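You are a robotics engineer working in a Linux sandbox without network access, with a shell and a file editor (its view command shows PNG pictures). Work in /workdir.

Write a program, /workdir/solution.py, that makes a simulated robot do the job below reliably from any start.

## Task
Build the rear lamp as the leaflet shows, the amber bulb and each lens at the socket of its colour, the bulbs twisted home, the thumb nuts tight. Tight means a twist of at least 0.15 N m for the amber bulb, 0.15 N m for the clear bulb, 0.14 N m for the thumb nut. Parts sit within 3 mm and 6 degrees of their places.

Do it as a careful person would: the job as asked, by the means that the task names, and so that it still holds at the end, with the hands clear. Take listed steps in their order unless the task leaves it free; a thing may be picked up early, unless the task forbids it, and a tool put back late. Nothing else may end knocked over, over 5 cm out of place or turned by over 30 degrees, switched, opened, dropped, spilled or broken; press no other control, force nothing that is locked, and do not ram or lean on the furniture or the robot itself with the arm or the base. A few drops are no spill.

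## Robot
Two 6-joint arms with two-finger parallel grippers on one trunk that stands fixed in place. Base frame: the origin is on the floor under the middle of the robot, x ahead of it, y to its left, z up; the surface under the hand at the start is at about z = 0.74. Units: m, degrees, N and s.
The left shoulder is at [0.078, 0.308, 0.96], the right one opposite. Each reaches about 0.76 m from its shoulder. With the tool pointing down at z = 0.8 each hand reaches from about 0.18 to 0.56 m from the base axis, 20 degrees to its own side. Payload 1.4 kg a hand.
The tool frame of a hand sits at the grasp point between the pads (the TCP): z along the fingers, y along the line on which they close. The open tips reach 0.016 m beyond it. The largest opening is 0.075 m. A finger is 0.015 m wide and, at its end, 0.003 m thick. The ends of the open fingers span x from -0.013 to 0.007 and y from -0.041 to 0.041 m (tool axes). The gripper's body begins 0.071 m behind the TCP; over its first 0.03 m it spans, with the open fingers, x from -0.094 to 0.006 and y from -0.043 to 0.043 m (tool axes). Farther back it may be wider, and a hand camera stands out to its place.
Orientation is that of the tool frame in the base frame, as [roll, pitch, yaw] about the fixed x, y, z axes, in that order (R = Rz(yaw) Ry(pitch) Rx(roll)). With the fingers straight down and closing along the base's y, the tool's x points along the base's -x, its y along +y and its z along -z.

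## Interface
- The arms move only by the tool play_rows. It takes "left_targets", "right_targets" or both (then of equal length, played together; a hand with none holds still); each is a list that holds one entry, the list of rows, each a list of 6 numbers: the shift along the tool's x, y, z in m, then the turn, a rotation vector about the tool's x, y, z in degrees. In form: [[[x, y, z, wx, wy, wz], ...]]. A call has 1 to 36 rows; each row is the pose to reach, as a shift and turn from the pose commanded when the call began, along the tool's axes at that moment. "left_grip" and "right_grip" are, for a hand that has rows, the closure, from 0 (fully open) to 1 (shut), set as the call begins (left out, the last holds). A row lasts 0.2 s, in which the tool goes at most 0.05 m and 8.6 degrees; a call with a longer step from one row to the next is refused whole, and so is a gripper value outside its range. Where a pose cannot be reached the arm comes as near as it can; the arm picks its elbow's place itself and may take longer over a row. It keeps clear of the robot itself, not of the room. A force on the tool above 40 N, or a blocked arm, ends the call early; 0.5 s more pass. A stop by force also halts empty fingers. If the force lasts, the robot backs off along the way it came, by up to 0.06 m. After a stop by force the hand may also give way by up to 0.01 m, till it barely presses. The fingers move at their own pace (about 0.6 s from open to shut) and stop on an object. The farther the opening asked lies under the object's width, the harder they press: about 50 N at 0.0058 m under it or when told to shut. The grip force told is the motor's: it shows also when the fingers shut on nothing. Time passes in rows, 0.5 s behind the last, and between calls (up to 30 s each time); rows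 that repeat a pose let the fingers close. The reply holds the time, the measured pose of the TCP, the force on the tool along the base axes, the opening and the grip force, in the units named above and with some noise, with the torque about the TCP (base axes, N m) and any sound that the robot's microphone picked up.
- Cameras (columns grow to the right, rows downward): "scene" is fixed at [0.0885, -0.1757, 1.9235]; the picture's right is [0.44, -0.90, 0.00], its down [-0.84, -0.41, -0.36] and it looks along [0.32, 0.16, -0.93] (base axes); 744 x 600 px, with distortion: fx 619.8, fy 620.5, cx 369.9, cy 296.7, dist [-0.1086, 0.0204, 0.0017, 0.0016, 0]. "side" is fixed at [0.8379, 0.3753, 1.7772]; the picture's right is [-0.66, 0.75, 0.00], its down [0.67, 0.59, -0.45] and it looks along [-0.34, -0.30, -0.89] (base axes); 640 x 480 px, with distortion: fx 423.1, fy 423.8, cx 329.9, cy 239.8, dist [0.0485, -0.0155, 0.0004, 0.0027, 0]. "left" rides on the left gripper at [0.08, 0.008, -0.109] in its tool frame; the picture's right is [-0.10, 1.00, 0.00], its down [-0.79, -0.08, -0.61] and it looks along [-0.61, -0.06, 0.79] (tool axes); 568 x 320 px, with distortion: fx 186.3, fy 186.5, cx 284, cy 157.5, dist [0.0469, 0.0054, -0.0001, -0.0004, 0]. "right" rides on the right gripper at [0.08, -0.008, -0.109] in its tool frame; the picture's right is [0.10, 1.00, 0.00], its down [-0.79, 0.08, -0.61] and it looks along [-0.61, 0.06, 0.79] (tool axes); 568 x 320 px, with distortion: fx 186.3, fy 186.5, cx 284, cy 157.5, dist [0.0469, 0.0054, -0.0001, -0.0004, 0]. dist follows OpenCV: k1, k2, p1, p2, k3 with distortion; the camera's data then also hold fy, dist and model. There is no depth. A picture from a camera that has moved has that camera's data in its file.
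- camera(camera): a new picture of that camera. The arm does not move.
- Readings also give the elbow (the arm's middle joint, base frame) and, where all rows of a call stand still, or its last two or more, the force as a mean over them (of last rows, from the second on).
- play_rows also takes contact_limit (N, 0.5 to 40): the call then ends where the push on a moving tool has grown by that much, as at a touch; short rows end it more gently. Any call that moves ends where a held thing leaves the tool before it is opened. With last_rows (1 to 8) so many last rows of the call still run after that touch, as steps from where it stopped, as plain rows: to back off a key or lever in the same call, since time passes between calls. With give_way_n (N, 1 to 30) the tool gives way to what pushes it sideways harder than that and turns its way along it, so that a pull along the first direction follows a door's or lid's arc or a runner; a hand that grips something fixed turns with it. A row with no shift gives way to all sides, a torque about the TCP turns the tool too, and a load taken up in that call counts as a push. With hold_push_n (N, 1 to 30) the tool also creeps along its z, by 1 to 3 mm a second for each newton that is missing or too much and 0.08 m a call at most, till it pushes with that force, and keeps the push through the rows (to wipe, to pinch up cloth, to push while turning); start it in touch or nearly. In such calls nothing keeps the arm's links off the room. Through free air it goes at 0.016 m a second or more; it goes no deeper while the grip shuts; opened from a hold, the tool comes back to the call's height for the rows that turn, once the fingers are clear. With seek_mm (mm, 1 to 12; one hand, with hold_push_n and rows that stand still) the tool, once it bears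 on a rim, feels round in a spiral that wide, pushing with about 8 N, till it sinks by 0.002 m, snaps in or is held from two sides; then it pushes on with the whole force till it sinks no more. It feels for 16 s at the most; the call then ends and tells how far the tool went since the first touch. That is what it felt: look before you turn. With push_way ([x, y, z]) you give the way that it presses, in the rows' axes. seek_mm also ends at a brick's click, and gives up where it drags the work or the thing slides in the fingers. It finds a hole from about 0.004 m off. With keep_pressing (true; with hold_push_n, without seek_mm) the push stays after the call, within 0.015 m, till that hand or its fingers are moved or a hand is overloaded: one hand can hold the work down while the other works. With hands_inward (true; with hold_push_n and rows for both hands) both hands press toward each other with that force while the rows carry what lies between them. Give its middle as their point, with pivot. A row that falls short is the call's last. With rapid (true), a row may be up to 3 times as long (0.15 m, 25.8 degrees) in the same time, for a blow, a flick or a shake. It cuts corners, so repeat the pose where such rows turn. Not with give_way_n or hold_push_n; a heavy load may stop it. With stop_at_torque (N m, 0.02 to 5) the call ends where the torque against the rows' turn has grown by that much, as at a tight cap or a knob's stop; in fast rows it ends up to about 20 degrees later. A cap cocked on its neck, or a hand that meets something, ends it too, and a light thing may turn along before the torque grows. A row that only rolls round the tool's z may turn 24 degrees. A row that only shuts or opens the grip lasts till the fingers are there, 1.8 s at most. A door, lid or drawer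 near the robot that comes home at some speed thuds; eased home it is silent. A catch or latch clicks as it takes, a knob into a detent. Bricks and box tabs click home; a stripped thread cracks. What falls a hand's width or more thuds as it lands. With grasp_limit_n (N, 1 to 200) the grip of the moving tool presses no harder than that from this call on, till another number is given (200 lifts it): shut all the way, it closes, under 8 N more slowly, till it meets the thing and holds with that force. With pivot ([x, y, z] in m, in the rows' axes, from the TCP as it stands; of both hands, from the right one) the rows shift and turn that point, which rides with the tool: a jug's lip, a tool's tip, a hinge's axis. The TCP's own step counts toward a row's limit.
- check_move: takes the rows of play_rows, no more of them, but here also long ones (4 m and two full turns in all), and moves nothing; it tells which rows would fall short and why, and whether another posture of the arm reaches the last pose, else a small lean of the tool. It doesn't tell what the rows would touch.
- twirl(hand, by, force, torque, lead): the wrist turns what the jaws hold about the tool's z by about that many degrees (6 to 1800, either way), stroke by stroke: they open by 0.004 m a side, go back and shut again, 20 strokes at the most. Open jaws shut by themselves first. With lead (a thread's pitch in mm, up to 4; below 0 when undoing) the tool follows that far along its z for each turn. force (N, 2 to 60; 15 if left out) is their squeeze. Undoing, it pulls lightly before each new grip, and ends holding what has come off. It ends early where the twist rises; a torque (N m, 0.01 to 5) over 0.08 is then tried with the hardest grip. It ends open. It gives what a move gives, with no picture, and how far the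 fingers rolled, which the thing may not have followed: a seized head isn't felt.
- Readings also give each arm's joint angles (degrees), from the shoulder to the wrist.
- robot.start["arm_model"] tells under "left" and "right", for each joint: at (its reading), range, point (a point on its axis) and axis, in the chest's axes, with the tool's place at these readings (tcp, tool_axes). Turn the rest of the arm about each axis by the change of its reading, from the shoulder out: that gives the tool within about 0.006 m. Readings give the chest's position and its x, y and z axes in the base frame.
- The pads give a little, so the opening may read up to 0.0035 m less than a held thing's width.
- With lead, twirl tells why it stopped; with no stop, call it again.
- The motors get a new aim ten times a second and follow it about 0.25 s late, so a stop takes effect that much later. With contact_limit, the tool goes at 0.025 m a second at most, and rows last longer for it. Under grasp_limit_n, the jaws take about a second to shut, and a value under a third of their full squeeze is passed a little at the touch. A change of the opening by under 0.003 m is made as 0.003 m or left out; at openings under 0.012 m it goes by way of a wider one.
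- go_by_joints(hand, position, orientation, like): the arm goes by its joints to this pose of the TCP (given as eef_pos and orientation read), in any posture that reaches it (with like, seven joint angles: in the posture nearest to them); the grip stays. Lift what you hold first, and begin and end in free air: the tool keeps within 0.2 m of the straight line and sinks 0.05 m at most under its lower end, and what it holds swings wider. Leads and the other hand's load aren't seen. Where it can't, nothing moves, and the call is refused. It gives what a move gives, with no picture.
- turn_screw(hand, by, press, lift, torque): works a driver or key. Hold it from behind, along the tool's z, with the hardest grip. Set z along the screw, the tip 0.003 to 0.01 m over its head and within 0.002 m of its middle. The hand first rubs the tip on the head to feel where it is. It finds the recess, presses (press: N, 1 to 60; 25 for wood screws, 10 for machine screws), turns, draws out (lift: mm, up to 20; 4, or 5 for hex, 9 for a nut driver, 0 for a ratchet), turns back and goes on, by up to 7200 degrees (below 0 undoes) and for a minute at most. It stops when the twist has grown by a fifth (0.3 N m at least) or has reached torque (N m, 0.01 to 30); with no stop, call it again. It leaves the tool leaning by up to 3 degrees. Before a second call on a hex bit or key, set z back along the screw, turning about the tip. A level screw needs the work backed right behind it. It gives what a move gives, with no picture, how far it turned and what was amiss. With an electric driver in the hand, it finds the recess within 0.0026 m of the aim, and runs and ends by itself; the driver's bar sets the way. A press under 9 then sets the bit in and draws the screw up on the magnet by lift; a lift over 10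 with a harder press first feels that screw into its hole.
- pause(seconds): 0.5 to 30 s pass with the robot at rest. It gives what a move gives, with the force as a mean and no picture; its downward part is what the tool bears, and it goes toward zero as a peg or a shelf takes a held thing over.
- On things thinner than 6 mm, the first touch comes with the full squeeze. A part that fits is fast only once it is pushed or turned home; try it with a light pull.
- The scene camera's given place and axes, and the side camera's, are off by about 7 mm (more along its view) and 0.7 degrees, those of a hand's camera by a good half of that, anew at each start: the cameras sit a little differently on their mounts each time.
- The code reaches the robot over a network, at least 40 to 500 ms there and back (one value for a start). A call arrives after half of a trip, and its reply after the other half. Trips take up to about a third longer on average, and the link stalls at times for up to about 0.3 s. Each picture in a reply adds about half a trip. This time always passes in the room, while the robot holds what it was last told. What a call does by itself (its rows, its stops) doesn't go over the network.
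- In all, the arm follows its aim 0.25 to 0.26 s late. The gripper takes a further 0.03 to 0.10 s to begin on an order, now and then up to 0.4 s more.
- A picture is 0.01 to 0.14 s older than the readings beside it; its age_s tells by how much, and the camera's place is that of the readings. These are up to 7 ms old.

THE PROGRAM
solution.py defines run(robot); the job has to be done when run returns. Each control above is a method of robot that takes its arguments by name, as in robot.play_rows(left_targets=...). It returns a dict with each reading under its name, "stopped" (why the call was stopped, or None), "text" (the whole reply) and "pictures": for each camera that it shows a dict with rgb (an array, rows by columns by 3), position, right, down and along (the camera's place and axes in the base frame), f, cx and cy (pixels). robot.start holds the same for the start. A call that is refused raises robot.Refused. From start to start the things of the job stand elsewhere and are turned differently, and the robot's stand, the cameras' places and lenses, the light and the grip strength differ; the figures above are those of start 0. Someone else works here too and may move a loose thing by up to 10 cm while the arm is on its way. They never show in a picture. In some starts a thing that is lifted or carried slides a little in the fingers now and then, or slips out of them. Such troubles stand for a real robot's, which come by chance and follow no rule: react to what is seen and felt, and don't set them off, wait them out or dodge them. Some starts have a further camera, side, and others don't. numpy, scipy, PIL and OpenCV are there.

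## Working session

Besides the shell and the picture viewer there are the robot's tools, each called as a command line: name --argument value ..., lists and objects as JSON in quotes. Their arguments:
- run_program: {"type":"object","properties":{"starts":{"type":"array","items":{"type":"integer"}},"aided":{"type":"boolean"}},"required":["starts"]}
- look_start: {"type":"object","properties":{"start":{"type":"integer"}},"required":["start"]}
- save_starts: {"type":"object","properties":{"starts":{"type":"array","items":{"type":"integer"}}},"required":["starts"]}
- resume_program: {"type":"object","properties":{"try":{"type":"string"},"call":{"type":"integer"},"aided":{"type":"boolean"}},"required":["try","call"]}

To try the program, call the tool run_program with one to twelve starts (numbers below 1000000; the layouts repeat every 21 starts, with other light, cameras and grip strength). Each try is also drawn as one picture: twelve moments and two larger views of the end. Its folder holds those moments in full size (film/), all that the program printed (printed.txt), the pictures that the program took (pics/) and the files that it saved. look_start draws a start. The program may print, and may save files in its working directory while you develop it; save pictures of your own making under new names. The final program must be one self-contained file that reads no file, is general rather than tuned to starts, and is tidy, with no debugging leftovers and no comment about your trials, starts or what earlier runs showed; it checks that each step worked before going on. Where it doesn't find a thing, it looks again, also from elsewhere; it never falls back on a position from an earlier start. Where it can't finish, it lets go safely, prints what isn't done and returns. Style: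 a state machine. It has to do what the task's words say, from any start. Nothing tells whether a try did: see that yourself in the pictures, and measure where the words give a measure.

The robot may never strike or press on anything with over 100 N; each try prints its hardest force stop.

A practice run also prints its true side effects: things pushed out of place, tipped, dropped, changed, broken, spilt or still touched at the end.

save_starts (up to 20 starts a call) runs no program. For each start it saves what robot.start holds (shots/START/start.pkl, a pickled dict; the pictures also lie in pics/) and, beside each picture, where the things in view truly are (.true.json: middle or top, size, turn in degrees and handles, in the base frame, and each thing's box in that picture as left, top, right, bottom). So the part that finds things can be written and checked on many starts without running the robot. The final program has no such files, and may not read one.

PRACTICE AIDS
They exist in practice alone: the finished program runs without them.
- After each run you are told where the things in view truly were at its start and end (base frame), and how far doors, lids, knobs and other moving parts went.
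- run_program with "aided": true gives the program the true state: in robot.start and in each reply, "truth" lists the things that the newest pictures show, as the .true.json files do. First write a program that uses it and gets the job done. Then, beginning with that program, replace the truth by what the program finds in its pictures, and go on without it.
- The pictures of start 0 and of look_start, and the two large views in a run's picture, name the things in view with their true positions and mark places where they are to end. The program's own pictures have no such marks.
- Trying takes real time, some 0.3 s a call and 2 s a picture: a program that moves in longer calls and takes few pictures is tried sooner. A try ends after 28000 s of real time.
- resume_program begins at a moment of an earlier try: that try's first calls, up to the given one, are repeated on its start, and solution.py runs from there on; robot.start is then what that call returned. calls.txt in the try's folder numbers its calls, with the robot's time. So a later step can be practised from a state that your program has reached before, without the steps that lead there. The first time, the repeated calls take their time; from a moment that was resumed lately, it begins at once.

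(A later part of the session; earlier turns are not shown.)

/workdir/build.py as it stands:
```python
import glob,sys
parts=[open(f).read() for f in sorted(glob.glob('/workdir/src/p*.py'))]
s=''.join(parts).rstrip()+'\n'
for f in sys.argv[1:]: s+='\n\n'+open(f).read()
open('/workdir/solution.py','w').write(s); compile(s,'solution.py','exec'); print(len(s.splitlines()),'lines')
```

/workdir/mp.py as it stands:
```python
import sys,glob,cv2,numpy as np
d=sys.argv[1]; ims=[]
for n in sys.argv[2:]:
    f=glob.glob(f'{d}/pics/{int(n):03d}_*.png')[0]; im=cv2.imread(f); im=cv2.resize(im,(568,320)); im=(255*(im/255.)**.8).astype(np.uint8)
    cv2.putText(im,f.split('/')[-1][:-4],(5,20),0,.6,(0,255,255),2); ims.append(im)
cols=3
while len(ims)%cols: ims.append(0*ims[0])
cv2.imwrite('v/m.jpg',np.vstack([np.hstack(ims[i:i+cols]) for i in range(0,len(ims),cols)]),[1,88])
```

View /workdir/v/m.jpg

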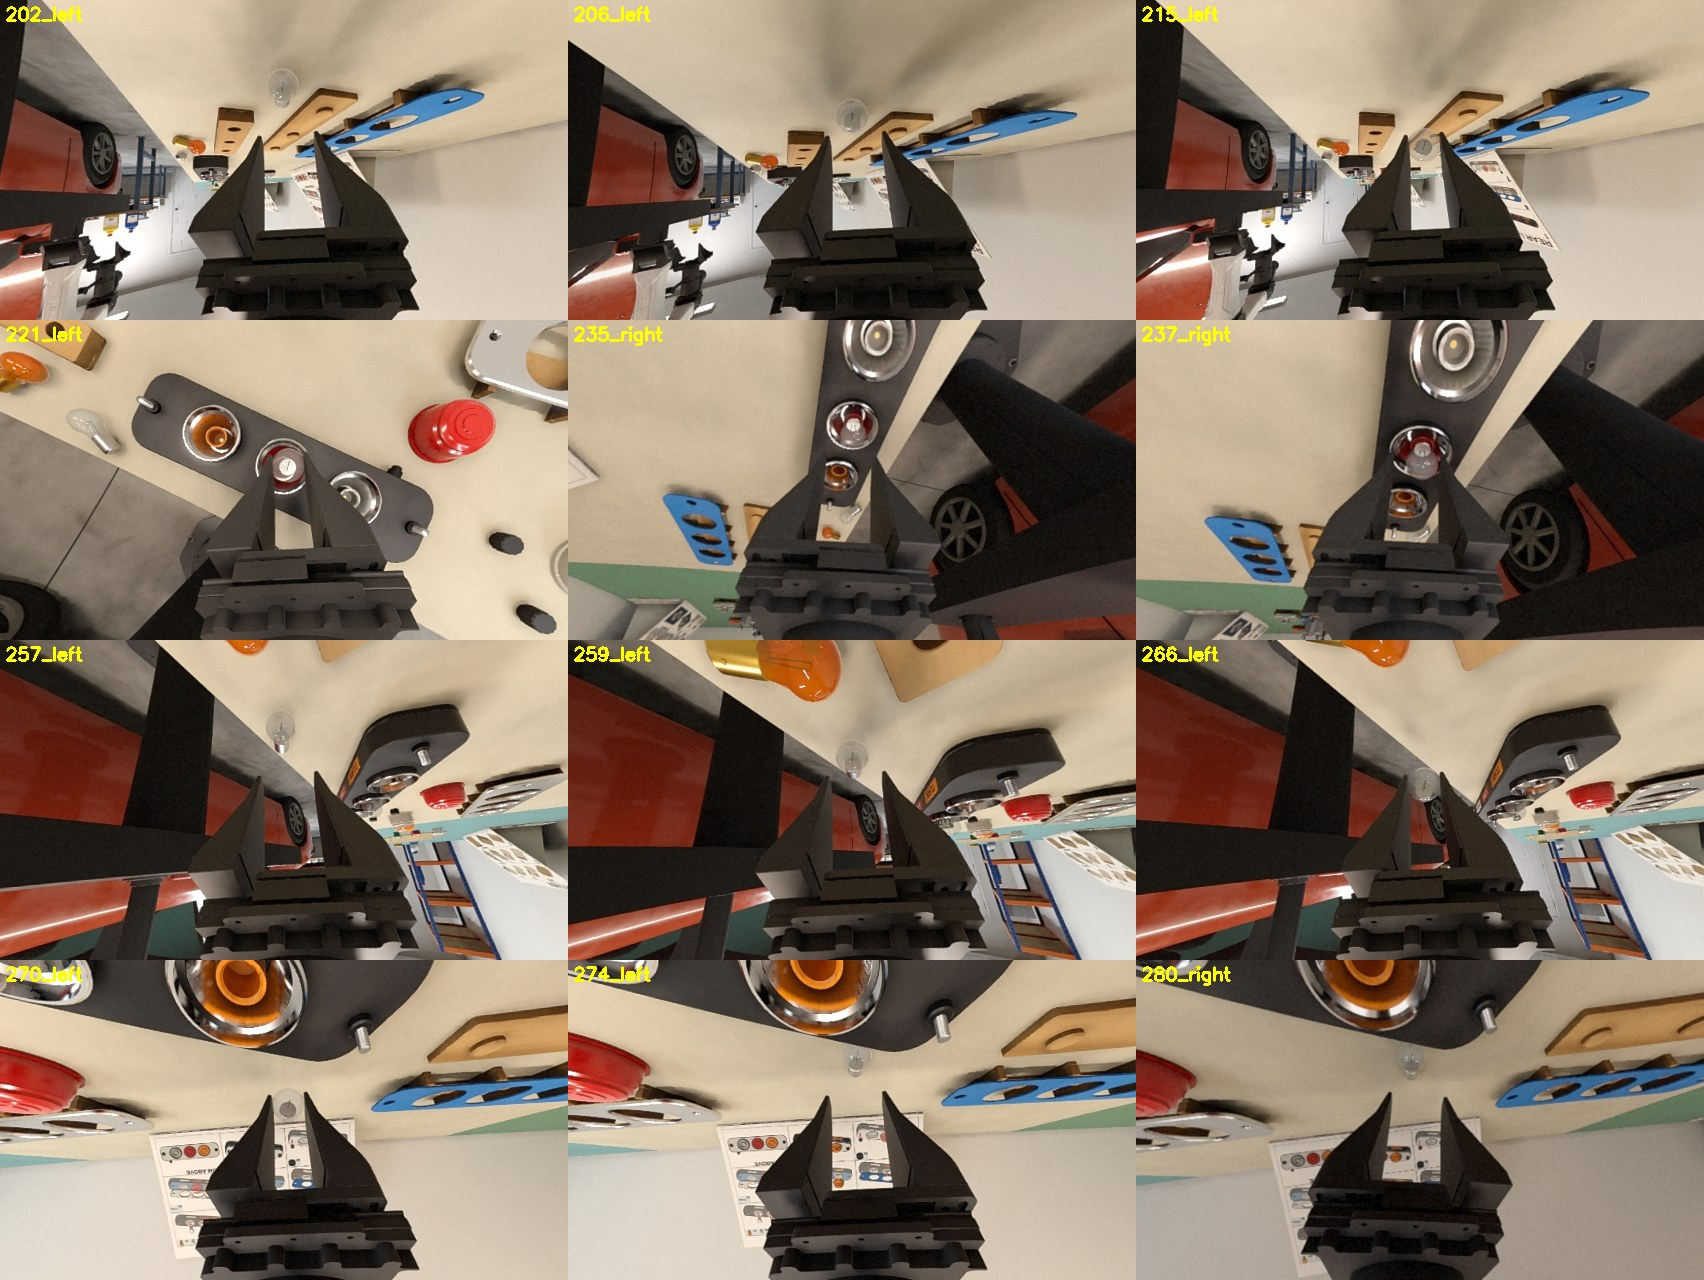

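```bash
cd /workdir && python3 mp.py runs/088_start209 284 290 293 295 311 323 340 344 347 358 360 377
```

```text
(no output)
```

View /workdir/v/m.jpg

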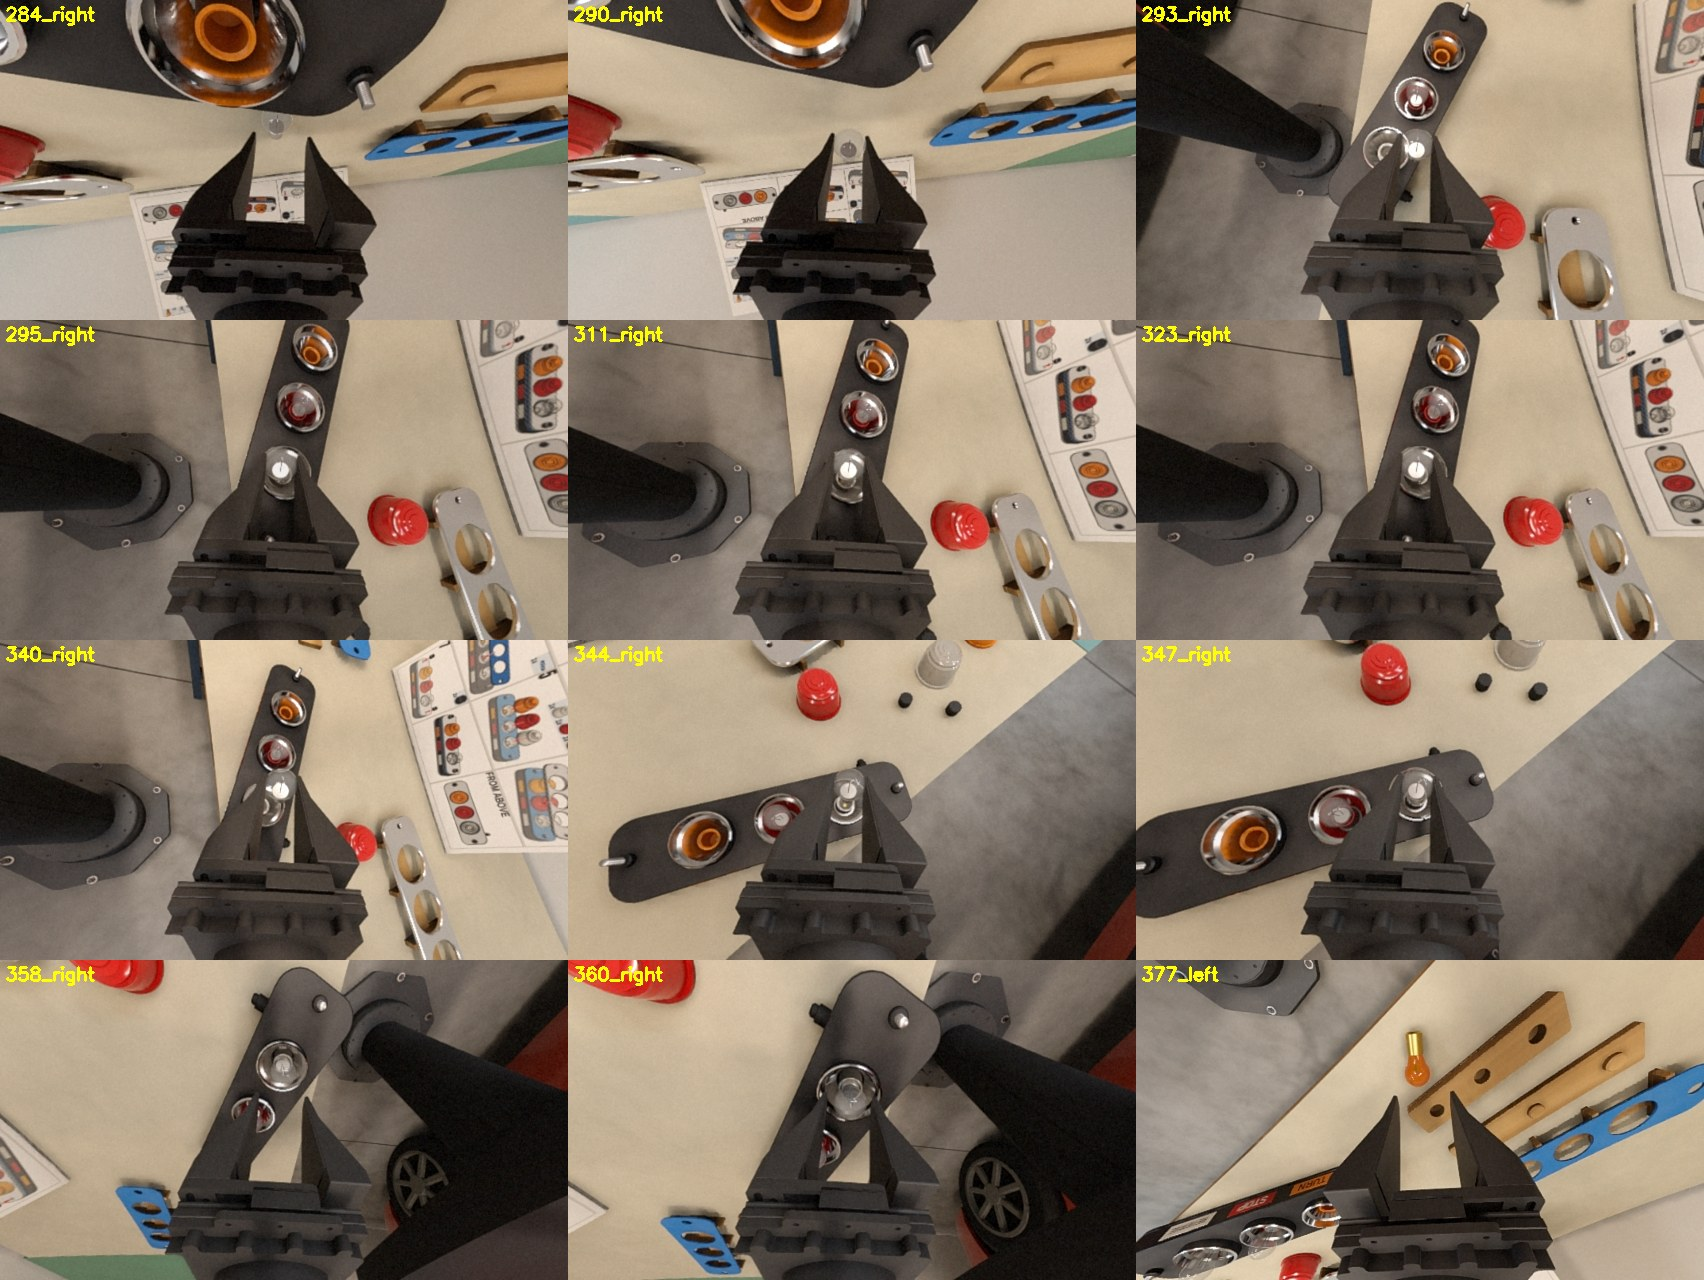

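```bash
cd /workdir && n=$(grep -n "def turn_home" src/p7_hands.py | cut -d: -f1); sed -n "$((n-2)),$((n+75))p" src/p7_hands.py; sed -n '/^class Bulb/,/^class Lens/p' src/p5a_parts.py | head -70
```

```text
    # Turning

    def turn_home(self, part, arm, pitch, first, last):
        """Turns a bulb or a nut clockwise, stroke by stroke, until it is tight."""
        housing = self.world.housing

        def tool(yaw):
            return pose(p=part.over_seat(housing, 0)[:3, 3]) @ part.turn_grip(pitch, yaw)

        def swing(start, end, free):
            """While it holds the part, the hand bears down a little, which keeps the housing from turning along."""
            yaws = np.linspace(start, end, int(np.ceil(abs(end - start) / rad(7.5))) + 1)[1:]
            arm.follow([arm.reading_for(shift(z=0 if free else -2 * MM) @ tool(yaw)) for yaw in yaws], free)

        first = min(first, (first + last) / 2 + rad(part.most_turn) / 4)
        self.go(arm, shift(z=0.05) @ tool(first), part.turn_opening)
        self.expect(housing)
        arm.glide(tool(first), 0.04)
        for stroke in itertools.takewhile(lambda _: part.turned <= part.most_turn, itertools.count()):
            if stroke % 3 == 0:
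                self.world.observe(arm, self.world.look(arm, housing), housing)
            yaw, torque, snug = first - rad(7), 0.0, 0
            swing(first, yaw, True)
            if gap(tool(yaw), arm.T)[2] > 3 * MM:
                arm.sink(tool(yaw)[2, 3] + MM)
            idle = arm.moment[2]
            arm.shut(50)
            if not part.widths[0] < arm.width < part.widths[1]:
                self.world.doubt(part, 2)
                raise Trouble(f"the grip on the seated {part.name} is {arm.width / MM:.0f} mm wide")
            while yaw > last and torque < TIGHT and snug < 4:
                step = 4 if torque > RUBBING else np.clip(part.easy_turn - part.turned, 14, 75)
                step = min(rad(step), yaw - last + 1e-6)
                swing(yaw, yaw - step, False)
                yaw, part.turned, torque = yaw - step, part.turned + deg(step), arm.moment[2] - idle
                snug = snug + 1 if torque > SNUG else 0
            arm.open(part.turn_opening)
            housing.loosen(spread(1, 0.02, 0.02, 0.4 if torque < RUBBING else 3))
            if torque >= TIGHT or snug >= 4:
                self.world.tick_off(part)
                return self.rise()
            swing(yaw, first, True)
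        self.world.doubt(part, 4)
        raise Trouble(f"the {part.name} does not get tight")

    # Hauling

    def draw_near(self, plate):
        """Hooks the shut fingertips into a hole of a plate that lies too far to be gripped, and draws it nearer."""
        planner = Planner(self.world, plate, lenient=True)

        def tool(arm, x, pitch):
            hole = plate.T @ shift(x, 0, -5 * MM)
            return pinch_above(hole[:3, 3] - outward(arm, hole) * 8 * MM, pitch, heading(outward(arm, hole)))

        ways = list(itertools.product(self.world.arms, SOCKETS, range(0, 61, 3)))
        costs = [planner.cheapest(way[0], tool(*way)[None], 0)[0] + 4 * (way[1] != 0) for way in ways]
        if min(costs) == np.inf:
            raise Trouble(f"the {plate.name} lies out of reach")
        arm, *_ = way = ways[np.argmin(costs)]
        self.go(arm, shift(z=0.04) @ tool(*way), 0)
        self.expect(plate)
        plate.status, back = Status.SPOTTED, plate.T[:3, 1] * -np.sign(plate.T[:3, 1] @ outward(arm, plate.T))
        arm.glide(tool(*way), 0.04, free=False)
        for offset in (50 * back - 4 * UP, 40 * back):
            arm.glide(shift(*offset * MM) @ tool(*way), 0.03, free=False)
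        plate.put(shift(*back * 20 * MM) @ plate.T, spread(10, 0.3, 0.2, 6))
        self.rise()
        self.view(plate.middle(), 0.14, arms=[arm])
        self.expect(plate)
        self.world.rests[plate].lay_under(plate)

    def pull(self, stud, pull):
        """Pinches a stud and draws the housing along the bench by it."""
        world, housing = self.world, self.world.housing
        planner = Planner(world, housing)
        height = 44 * MM if world.bezel.parent is housing else 36 * MM
        steps = [shift(*pull * t) for t in np.linspace(0, 1, 5)]
class Bulb(Part):
    side_tilt, steady_tilt, size_doubt = 82, 90, 0.05
    usual_grips = [Grip(pinch((0, 0, GLOBE), p, 6 * MM), (p / 50) ** 2) for p in range(-130, 131, 5)]
    widths, opening, release, force = (20 * MM, 28 * MM), 40 * MM, 36 * MM, 30
    seat, hover, mouth, aim = 13 * MM, 36 * MM, 26.5 * MM, 10 * MM
    in_hand, probes = spread(1.2, 0.8, 1.2, 4), (19.5 * MM, 14.5 * MM)
    easy_turn, most_turn, turn_opening = 40, 260, 38 * MM

    def __init__(self, belief, colour):
        super().__init__(belief, f"{colour} bulb", BULB[colour])
        self.colour, self.details = colour, BULB_CAP[colour]
        self.stuff = "amber" if colour == "amber" else "grey"

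    def spot(self, overview, world):
        found = [overview.find(self.stuff, self.shape, self.on_side(0, 0, 24), 11 * MM)]
        holes = world.bulb_holes()
        if len(holes):
            found.append(overview.find(self.stuff, self.shape, [self.upright(0, 0, 4 * MM)], 4 * MM + GLOBE,
                                       lambda P: norm(P[..., None, :2] - holes, axis=-1).min(-1) < 7 * MM))
        return max(found, key=lambda option: option[0])

    def stances(self, world):
        x, y, _ = self.middle()
        found = [self.stance(T, spread(6, 0.4, 0.7, 12), 0.03)
                 for floor in world.floors(self) for T in self.on_side(x, y, 12, floor)]
        return found + [self.stance(self.upright(*hole, 4 * MM), spread(2.5, 1, 2, 0.1), 0.0)
                        for hole in world.bulb_holes() if norm(hole - (x, y)) < 0.035]

    def stances_at_seats(self, world):
        """Also fallen over in a reflector."""
        fallen = pose(rot_y(rad(44)), (12 * MM, 0, 43 * MM)) @ pose(p=-self.shape.centre)
        sockets = [world.housing.T @ shift(x) for x in SOCKETS]
        return super().stances_at_seats(world) + [
            self.stance(T @ pose(R) @ fallen, spread(2, 1.5, 4, 12), 0.0)
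            for T in sockets if norm(T[:2, 3] - self.middle()[:2]) < 0.04 for R in turns(12)]

    def set_downs(self, x, y):
        return self.on_side(x, y, 8)

    def turn_grip(self, pitch, yaw):
        return pinch((0, 0, self.seat + GLOBE), pitch, 6.5 * MM, yaw)


class Lens(Part):
```

```bash
cd /workdir && cat src/p4_arm.py; grep -h "torque" runs/087_*/log.txt | awk '{print}' | cut -c1-110 | grep -v "^  torque.*turned 2[0-9][0-9][0-9]" | head -70
```

```text
# ---------------------------------------------------------------- an arm

# The errors of an arm: zeros and gains of its joints, their sag, its foot, its camera's mount, and a rest that drifts.
ZERO, GAIN, SAG, FOOT, MOUNT, DRIFT = (slice(*ends) for ends in itertools.pairwise((0, 6, 12, 15, 21, 27, 33)))
DRIFT_VARIANCE = np.diag(spread(0.6, 0.6, 0.1, 0.1))
MID_POSTURE = rad([0, 35, 95, 50, 0, 0])
BACKLASH = rad([0.12, 0.08, 0.04, 0.03, 0.06, 0.08])
PARTING_SPEED = rad(6)
ROWS, ROW_TIME = 36, 0.2


class Trouble(Exception):
    """Something is not as expected; the robot has to step back and look again."""


def overhang(q):
    """How far the hand stands out from the shoulder, the elbow and the wrist."""
    links = np.sin(np.cumsum(q[..., 1:4], -1) - (0, ELBOW_BEND, 0)) * (UPPER_ARM, FOREARM, 0.2)
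    return np.cumsum(links[..., ::-1], -1)[..., ::-1]


def eased(length, step):
    """Fractions of a way that start and end gently and advance by step at most."""
    n = 1
    while True:
        pace = np.minimum(np.minimum(np.arange(1, n + 1), np.arange(n, 0, -1)) / 3, 1)
        if pace.sum() * step >= length:
            return np.cumsum(pace) / pace.sum()
        n += 1


class Arm:
    """Joint readings q, the true tool pose T that they stand for, and moves that allow for the joints' friction."""

    def __init__(self, robot, hand, belief):
        self.robot, self.hand, self.belief = robot, hand, belief
        self.errors, self.play_taken = np.zeros(DRIFT.stop), np.zeros(6)
        self.q, self.held, self.held_width = None, None, 0.0
        self.read(robot.start)
        self.aim, self.aim_known = self.q.copy(), False
        self.mount = inv(forward(hand, self.q)[0]) @ View(robot.start["pictures"][hand]).told
        self.drag_scale = np.ones((2, 6))
        self.seen_at = self.q.copy()
        belief.reset(self, self.prior())

    def prior(self):
        sigma = np.r_[rad([1, 1, 1, 4, 4, 4]), [0.006] * 6, rad([0.8] * 3), [7 * MM] * 3, rad([0.3, 0.3, 0.01]),
                      [3 * MM] * 3, rad([0.4] * 3), np.sqrt(DRIFT_VARIANCE)]
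        # The wrong zeros turn the hand, but leave its tip near its place.
        mix, T = np.eye(len(sigma)), forward(self.hand, MID_POSTURE)[0]
        for j, dq in enumerate(np.eye(6) * 1e-5):
            mix[FOOT, j][:3] = -gap(T, forward(self.hand, MID_POSTURE + dq)[0])[:3] / 1e-5
        return mix @ np.diag(sigma ** 2) @ mix.T

    # The model of the arm

    def slip(self, q, errors):
        """True joint angles less their readings."""
        d = errors[ZERO] + errors[GAIN] * (q - MID_POSTURE)
        d[..., 1:4] += errors[SAG] * (overhang(q) - overhang(MID_POSTURE))
        return d

    def foot(self, errors):
        home = pose(p=ARM_BASE[self.hand])
        return moved(home, errors[FOOT]) @ inv(home)

    def tool(self, errors):
        q = self.q - self.play_taken + self.slip(self.q, errors)
        return moved(self.foot(errors) @ forward(self.hand, q)[0], errors[DRIFT])

    def tool_at(self, q):
        true = forward(self.hand, q + self.slip(q, self.errors))[0]
        return moved(self.foot(self.errors) @ true, self.errors[DRIFT])

    def camera(self, errors):
        return self.tool(errors) @ moved(self.mount, errors[MOUNT])

    def reading_for(self, T):
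        q = inverse(self.hand, inv(self.foot(self.errors)) @ moved(T, -self.errors[DRIFT]))
        return q - self.slip(q - self.slip(q, self.errors), self.errors)

    def jacobian(self, model):
        T = model(self.errors)
        return np.array([gap(T, model(self.errors + d)) for d in np.eye(len(self.errors)) * 1e-6]).T / 1e-6

    def blocks(self):
        return [(self, self.jacobian(self.tool))]

    def nudge(self, d):
        self.errors = self.errors + d
        self.T = self.tool(self.errors)

    # Readings

    def read(self, reply):
        hand = self.hand
        turn = Rotation.from_euler("xyz", reply[f"{hand}_orientation"], degrees=True).as_matrix()
        j, flip = reply[f"{hand}_joint angles"], -SIDE[hand]
        told = rad([flip * j[0], j[1], j[3], j[4], flip * (j[5] - 90), flip * j[6]])
        self.set_joints(self.refined(told, pose(turn, reply[f"{hand}_eef_pos"]), rad(0.4)))
        self.width, self.squeeze = reply[f"{hand}_grip_width"], reply[f"{hand}_gripper_force"]
        self.force, self.moment = np.array(reply[f"{hand}_contact_force"]), np.array(reply[f"{hand}_moment"])

    def refined(self, q, T, most):
        """The joint angles for a pose as read, unless they are far from the rougher angles q."""
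        fine = inverse(self.hand, T)
        return fine if np.abs(fine - q).max() < most else q

    def set_joints(self, q):
        if self.q is not None:
            self.play_taken = np.clip(self.play_taken + q - self.q, -BACKLASH, BACKLASH)
        self.q = q
        self.T = self.tool(self.errors)

    def picture(self):
        for _ in range(3):
            view = View(self.robot.camera(camera=self.hand)["pictures"][self.hand])
            told = view.told @ inv(self.mount)
            if norm(gap(forward(self.hand, self.q)[0], told)[:3]) < 2.5 * MM:
                self.set_joints(self.refined(self.q, told, rad(1)))
                break
            self.read(self.robot.pause(seconds=1))
        keep = np.ones(len(self.errors))
        keep[DRIFT] = np.exp(-norm((self.q - self.seen_at) * (1, 1, 1, 0.5, 0.5, 0.3)) / rad(40))
        self.belief.fade(self, keep, np.r_[np.zeros(DRIFT.start), DRIFT_VARIANCE])
        self.nudge(self.errors * (keep - 1))
        self.seen_at = self.q.copy()
        view.T = self.camera(self.errors)
        return view

    def bulk(self):
        """Sets of points that each span one piece of the arm."""
        joints, around = forward(self.hand, self.q)[1], box((-55, 55), (-55, 55), (-55, 55))
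        return ([np.vstack([a + around, b + around]) for a, b in itertools.pairwise(joints)]
                + [apply(self.T, box((-125, 15), (-85, 85), (-190, 40))),
                   apply(self.T, box((0, 110), (-30, 30), (-140, -90)))])

    # Moves

    def drag(self, q, way):
        """How far the aim must lead joints that turn the given way."""
        load = np.abs(overhang(q))
        size = rad([0.3, 0.3 + 2.6 * load[0], 0.4 + 1.3 * load[1], 0.7, 0.65, 0.6])
        return way * size * np.where(way > 0, *self.drag_scale)

    def play(self, aims, grip=None, **options):
        """Plays rows of joint aims."""
        self.resync()
        aims = np.clip(aims, JOINT_LOW - rad(2), JOINT_HIGH + rad(2))
        poses = [forward(self.hand, self.aim)[0]]
        for q in aims:
            d = gap(poses[-1], forward(self.hand, q)[0])
            n = int(max(norm(d[:3]) / 0.048, norm(d[3:]) / rad(8.3))) + 1
            poses += [moved(poses[-1], d * k / n) for k in range(1, n + 1)]
        if grip is not None:
            options[f"{self.hand}_grip"] = float(np.clip(1 - grip / OPENING, 0, 1))
        for first in range(0, len(poses) - 1, ROWS):
            steps = [inv(poses[first]) @ T for T in poses[first + 1:first + 1 + ROWS]]
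            rows = [[*map(float, D[:3, 3]), *map(float, deg(rotvec(D[:3, :3])))] for D in steps]
            reply = self.robot.play_rows(**{f"{self.hand}_targets": [rows]}, **options)
            self.read(reply)
            if reply["stopped"] or "out of reach" in reply["text"]:
                self.aim_known = False
            if reply["stopped"]:
                raise Trouble(f"the {self.hand} arm stopped: {reply['stopped']}")
            if self.held and self.width < self.held_width / 2:
                raise Trouble(f"the {self.held.name} slipped out")
        self.aim = aims[-1]

    def resync(self):
        """Makes the aim known again, after a call that changed it by itself."""
        if not self.aim_known:
            T = forward(self.hand, self.q)[0]
            angles = Rotation.from_matrix(T[:3, :3]).as_euler("xyz", degrees=True)
            self.aim, self.aim_known = self.q.copy(), True
            self.read(self.robot.go_by_joints(hand=self.hand, position=T[:3, 3].tolist(), orientation=angles.tolist()))

    def paced(self, path):
        """Adds rows where the true joints part quickly from their readings, which they do only at a slow pace."""
        if np.isnan(path).any():
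            raise Trouble(f"the {self.hand} arm cannot reach that far")
        path = np.vstack([self.q, path])
        apart = np.nan_to_num(inverse(self.hand, np.array([self.tool_at(q) for q in path])) - path)
        counts = np.abs(np.diff(apart, axis=0)).max(1) // (PARTING_SPEED * ROW_TIME) + 1
        return [a + (b - a) * (k + 1) / n for a, b, n in zip(path, path[1:], counts) for k in range(int(n))]

    def follow(self, path, free=True):
        """Takes the joints through the given readings, leading each by its friction, which free moves measure."""
        self.resync()
        aims, at, way = [], self.q.copy(), np.zeros(6)
        for q in self.paced(path):
            turning = np.abs(q - at) > rad(0.08) + BACKLASH
            way = np.where(turning, np.sign(q - at), way)
            at = np.where(turning, q, at)
            aims.append(np.where(way == 0, self.aim, q + self.drag(q, way)))
        self.play(aims)
        if free and self.aim_known:
            size = (self.aim - self.q) / self.drag(self.q, np.where(way == 0, 1, way))
            for j in np.nonzero(way)[0]:
                self.drag_scale[int(way[j] < 0), j] *= 1 + 0.3 * np.clip(size[j] - 1, -0.5, 0.5)

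    def travel(self, stops, speed):
        """Goes through joint space by way of the readings stops."""
        path = []
        for start, goal in itertools.pairwise([self.q, *stops]):
            samples = [forward(self.hand, start + t * (goal - start))[0] for t in np.linspace(0, 1, 13)]
            steps = np.array([gap(A, B) for A, B in itertools.pairwise(samples)])
            length = 12 * np.maximum(norm(steps[:, :3], axis=1), 0.3 * norm(steps[:, 3:], axis=1)).max()
            path += [start + t * (goal - start) for t in eased(length, speed * ROW_TIME)]
        self.follow(path)

    def glide(self, T, speed=0.06, free=True):
        """Takes the tool along a straight line to the true pose T."""
        d = gap(self.T, T)
        length = max(norm(d[:3]), 0.2 * norm(d[3:]))
        self.follow([self.reading_for(moved(self.T, t * d)) for t in eased(length, speed * ROW_TIME)], free)

    def settle(self, T, across, up=np.inf):
        """Comes down to T again and again in the same way, each time allowing for what it missed by before."""
        allowance = np.zeros(3)
        for gain in (0, 0.5, 0.4, 0.3, 0.3):
            miss = gap(T, self.T)[:3]
            if norm(miss[:2]) < across and abs(miss[2]) < up:
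                break
            allowance -= gain * np.clip(miss, -5 * MM, 5 * MM)
            goal, above = (self.reading_for(shift(*allowance + UP * z) @ T) for z in (0, 8 * MM))
            if np.isnan([goal, above]).any():
                break
            way = np.where(goal > above, 1, -1)
            run_up = np.maximum(np.abs(goal - above), rad([0.5, 0, 0.5, 0.8, 0.8, 0.8])) * way
            lead = self.drag(goal, way)
            self.play([goal - run_up - lead] * 3 + [goal + lead - t * run_up for t in (1, 0.7, 0.4, 0.15, 0)])

    def sink(self, height):
        """Goes on straight down to a height, with the leads that the joints have."""
        way = [shift(z=t * (height - self.T[2, 3])) @ self.T for t in eased(abs(height - self.T[2, 3]), 5 * MM)]
        path = self.reading_for(np.array(way)) - self.reading_for(self.T) + self.q
        self.play(np.array(self.paced(path)) + self.aim - self.q)

    def open(self, width):
        self.held = None
        for _ in range(3):
            self.play([self.q], grip=width)
            if abs(self.width - width) < 4 * MM:
                break

    def shut(self, force):
        for _ in range(4):
            before = self.width
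            self.play([self.q], grip=0, grasp_limit_n=force)
            if self.squeeze > 0.3 * force and abs(self.width - before) < 0.7 * MM:
                break


class FixedCamera:
    """A camera in the room, whose true place is a little off its given one."""

    def __init__(self, robot, name, belief):
        self.robot, self.name, self.errors = robot, name, np.zeros(6)
        self.told = View(robot.start["pictures"][name]).told
        belief.reset(self, spread(7, 10, 0.7, 0.7))

    def camera(self, errors):
        return moved(self.told, errors)

    def jacobian(self, model):
        return np.eye(6)

    def nudge(self, d):
        self.errors = self.errors + d

    def picture(self):
        view = View(self.robot.camera(camera=self.name)["pictures"][self.name])
        view.T = self.camera(self.errors)
        return view


  torque 4 6 7 11 21 24 23 44 w 23.6 turned 94
  torque 3 8 5 14 11 20 23 58 w 24.0 turned 94
  torque 0 8 7 8 16 20 22 50 w 23.6 turned 94
  torque 5 5 6 3 w 18.9 turned 203
  torque 5 6 9 4 w 18.4 turned 406
  torque 3 5 5 5 w 18.5 turned 609
  torque 6 6 7 5 w 18.4 turned 812
  torque 1 4 3 4 w 18.0 turned 1015
  torque 2 5 8 5 w 18.9 turned 1218
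  torque 4 4 3 2 w 18.5 turned 1421
  torque 7 13 3 7 w 18.5 turned 1624
  torque 8 2 3 7 7 6 w 18.9 turned 1827
  torque 5 3 4 6 w 18.2 turned 213
  torque 6 6 4 8 w 18.2 turned 426
  torque 3 5 7 5 w 18.2 turned 639
  torque 3 5 6 5 w 18.4 turned 852
  torque 2 5 7 8 w 18.4 turned 1065
  torque 4 5 7 4 w 18.4 turned 1278
  torque 3 7 2 6 w 18.5 turned 1491
  torque 6 7 0 4 w 18.9 turned 1704
  torque -1 5 6 8 3 3 8 0 3 7 8 9 8 5 8 w 18.9 turned 1917
  torque 3 8 5 10 19 25 18 54 w 23.6 turned 94
  torque 5 6 9 9 16 20 20 56 w 23.9 turned 94
  torque 3 9 10 8 18 21 23 64 w 23.9 turned 94
  torque 5 8 8 5 w 18.3 turned 213
  torque 9 5 7 3 w 18.3 turned 426
  torque 4 7 8 7 w 18.3 turned 639
  torque 5 3 5 11 w 18.3 turned 852
  torque 2 11 6 8 6 w 18.3 turned 1065
  torque 7 6 1 5 w 18.3 turned 1278
  torque 5 6 4 7 w 18.3 turned 1491
  torque 7 5 9 6 w 18.3 turned 1704
  torque 4 6 5 9 5 4 6 9 6 8 4 3 w 18.3 turned 1917
  torque 3 6 8 6 w 18.6 turned 203
  torque 5 2 9 3 w 18.6 turned 406
  torque 6 8 4 7 w 18.3 turned 609
  torque 3 6 8 7 w 18.9 turned 812
  torque 5 2 5 7 w 18.3 turned 1015
  torque 6 5 7 9 w 18.6 turned 1218
  torque 3 7 10 7 w 18.9 turned 1421
  torque 6 7 8 4 w 18.3 turned 1624
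  torque 4 6 7 9 6 5 w 18.9 turned 1827
  torque 4 7 6 11 19 21 17 58 w 23.7 turned 94
  torque 4 7 9 7 18 20 20 52 w 23.7 turned 94
  torque 6 6 7 10 19 20 20 56 w 24.1 turned 94
  torque 6 9 5 8 w 18.5 turned 193
  torque 2 9 6 6 w 18.9 turned 386
  torque 5 9 5 5 w 18.2 turned 579
  torque 4 10 9 6 w 18.7 turned 772
  torque 4 9 9 5 w 18.9 turned 965
  torque 7 6 7 9 w 18.2 turned 1158
  torque 0 6 8 9 w 18.9 turned 1351
  torque 5 5 8 3 w 18.9 turned 1544
  torque 6 5 5 11 w 18.2 turned 1737
  torque 5 4 9 8 8 5 4 8 7 3 9 3 w 18.9 turned 1930
  torque 3 6 7 2 w 18.5 turned 153
  torque 6 6 1 5 w 18.3 turned 306
  torque 8 3 6 7 w 18.7 turned 459
  torque 5 6 6 7 w 18.9 turned 612
  torque 5 8 4 4 w 18.5 turned 765
  torque 5 10 9 8 w 18.2 turned 918
  torque 4 6 6 7 w 18.6 turned 1071
  torque 2 9 8 6 w 18.9 turned 1224
  torque 4 5 6 8 w 18.5 turned 1377
  torque 3 5 3 8 w 18.2 turned 1530
  torque 5 6 6 7 w 18.6 turned 1683
  torque 7 3 6 11 7 1 w 18.9 turned 1836
  torque 3 7 10 6 12 7 7 9 9 5 6 8 8 w 18.5 turned 1989
  torque 1 8 1 7 16 20 18 56 w 23.6 turned 94
  torque 0 3 5 7 16 21 21 43 w 23.6 turned 94
```

```bash
cd /workdir; grep -n "TIGHT\b.*=\|SNUG.*=" src/*.py; python3 build.py exp/dev.py
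```

```text
src/p7_hands.py:7:TIGHT, SNUG, RUBBING = 0.27, 0.19, 0.08
src/p7_hands.py:362:            if torque >= TIGHT or snug >= 4:
2922 lines
```

run_program --starts '[209,201]' --aided true

```text
start 209: the program ran to its end; ended at 1726 s after 871 calls; force stops 0; side effects: none; picture: runs/089_start209/film.png
truly, at the start (base frame, m): lamp housing middle [0.472, -0.044, 0.764], turned -88.0 degrees; reflector bowl middle [0.715, 0.013, 0.756], turned -91.0 degrees; amber lens middle [0.527, -0.492, 0.759], turned 176.0 degrees; reflector bowl middle [0.586, 0.097, 0.756], turned 7.0 degrees; red lens middle [0.581, -0.182, 0.759], turned 3.0 degrees; reflector bowl middle [0.63, -0.066, 0.756], turned -108.0 degrees; clear lens middle [0.516, -0.37, 0.759], turned -9.0 degrees; blue seal middle [0.679, 0.323, 0.758], turned -92.0 degrees; chrome bezel middle [0.686, -0.306, 0.76], turned -85.0 degrees; amber bulb middle [0.427, 0.236, 0.751], turned 82.0 degrees; clear bulb middle [0.41, 0.149, 0.751], turned -180.0 degrees; clear bulb middle [0.513, 0.424, 0.751], turned -131.0 degrees; thumb nut middle [0.503, -0.287, 0.747], turned -81.0 degrees; thumb nut middle [0.447, -0.339, 0.747], turned 154.0 degrees; bulb block middle [0.483, 0.276, 0.748], turned -90.0 degrees; reflector block middle [0.578, 0.306, 0.747], turned -90.0 degrees
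truly, at the end (base frame, m): lamp housing middle [0.459, -0.041, 0.764], turned -112.0 degrees; reflector bowl middle [0.48, 0.031, 0.764], turned -148.0 degrees; amber lens middle [0.48, 0.031, 0.791], turned -126.0 degrees; reflector bowl middle [0.452, -0.038, 0.764], turned -32.0 degrees; red lens middle [0.453, -0.038, 0.791], turned 26.0 degrees; reflector bowl middle [0.426, -0.106, 0.764], turned -146.0 degrees; clear lens middle [0.426, -0.106, 0.791], turned -20.0 degrees; blue seal middle [0.452, -0.038, 0.771], turned -112.0 degrees; chrome bezel middle [0.453, -0.038, 0.779], turned -112.0 degrees; amber bulb middle [0.48, 0.03, 0.777], turned -70.0 degrees; clear bulb middle [0.425, -0.107, 0.777], turned 13.0 degrees; clear bulb middle [0.453, -0.039, 0.777], turned 73.0 degrees; thumb nut middle [0.504, 0.09, 0.789], turned -56.0 degrees; thumb nut middle [0.402, -0.167, 0.789], turned 147.0 degrees
The lamp is built.
setbacks 1

start 201: the program ran to its end; ended at 1693 s after 884 calls; force stops 0; side effects: none; picture: runs/089_start201/film.png
truly, at the start (base frame, m): lamp housing middle [0.606, -0.104, 0.764], turned -173.0 degrees; reflector bowl middle [0.45, 0.501, 0.756], turned -88.0 degrees; amber lens middle [0.545, -0.444, 0.759], turned -135.0 degrees; reflector bowl middle [0.701, 0.019, 0.756], turned -122.0 degrees; red lens middle [0.578, -0.244, 0.759], turned -90.0 degrees; reflector bowl middle [0.543, 0.096, 0.756], turned -83.0 degrees; clear lens middle [0.468, -0.316, 0.759], turned -89.0 degrees; blue seal middle [0.696, 0.322, 0.758], turned -98.0 degrees; chrome bezel middle [0.706, -0.386, 0.76], turned -97.0 degrees; amber bulb middle [0.418, 0.225, 0.751], turned -179.0 degrees; clear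 bulb middle [0.45, 0.136, 0.751], turned 97.0 degrees; clear bulb middle [0.425, 0.307, 0.751], turned 73.0 degrees; thumb nut middle [0.561, -0.312, 0.747], turned 140.0 degrees; thumb nut middle [0.422, -0.432, 0.747], turned 2.0 degrees; bulb block middle [0.483, 0.276, 0.748], turned -90.0 degrees; reflector block middle [0.578, 0.306, 0.747], turned -90.0 degrees
truly, at the end (base frame, m): lamp housing middle [0.457, -0.092, 0.764], turned -93.0 degrees; reflector bowl middle [0.455, -0.017, 0.764], turned -154.0 degrees; amber lens middle [0.455, -0.018, 0.791], turned -85.0 degrees; reflector bowl middle [0.446, -0.165, 0.764], turned 165.0 degrees; red lens middle [0.451, -0.091, 0.791], turned -19.0 degrees; reflector bowl middle [0.45, -0.091, 0.764], turned -109.0 degrees; clear lens middle [0.446, -0.165, 0.791], turned -52.0 degrees; blue seal middle [0.45, -0.091, 0.771], turned -93.0 degrees; chrome bezel middle [0.45, -0.091, 0.779], turned -94.0 degrees; amber bulb middle [0.454, -0.017, 0.777], turned 82.0 degrees; clear bulb middle [0.445, -0.165, 0.777], turned 162.0 degrees; clear bulb middle [0.45, -0.091, 0.777], turned 92.0 degrees; thumb nut middle [0.458, 0.047, 0.789], turned 155.0 degrees; thumb nut middle [0.441, -0.229, 0.789], turned 14.0 degrees
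The lamp is built.
setbacks 0
```

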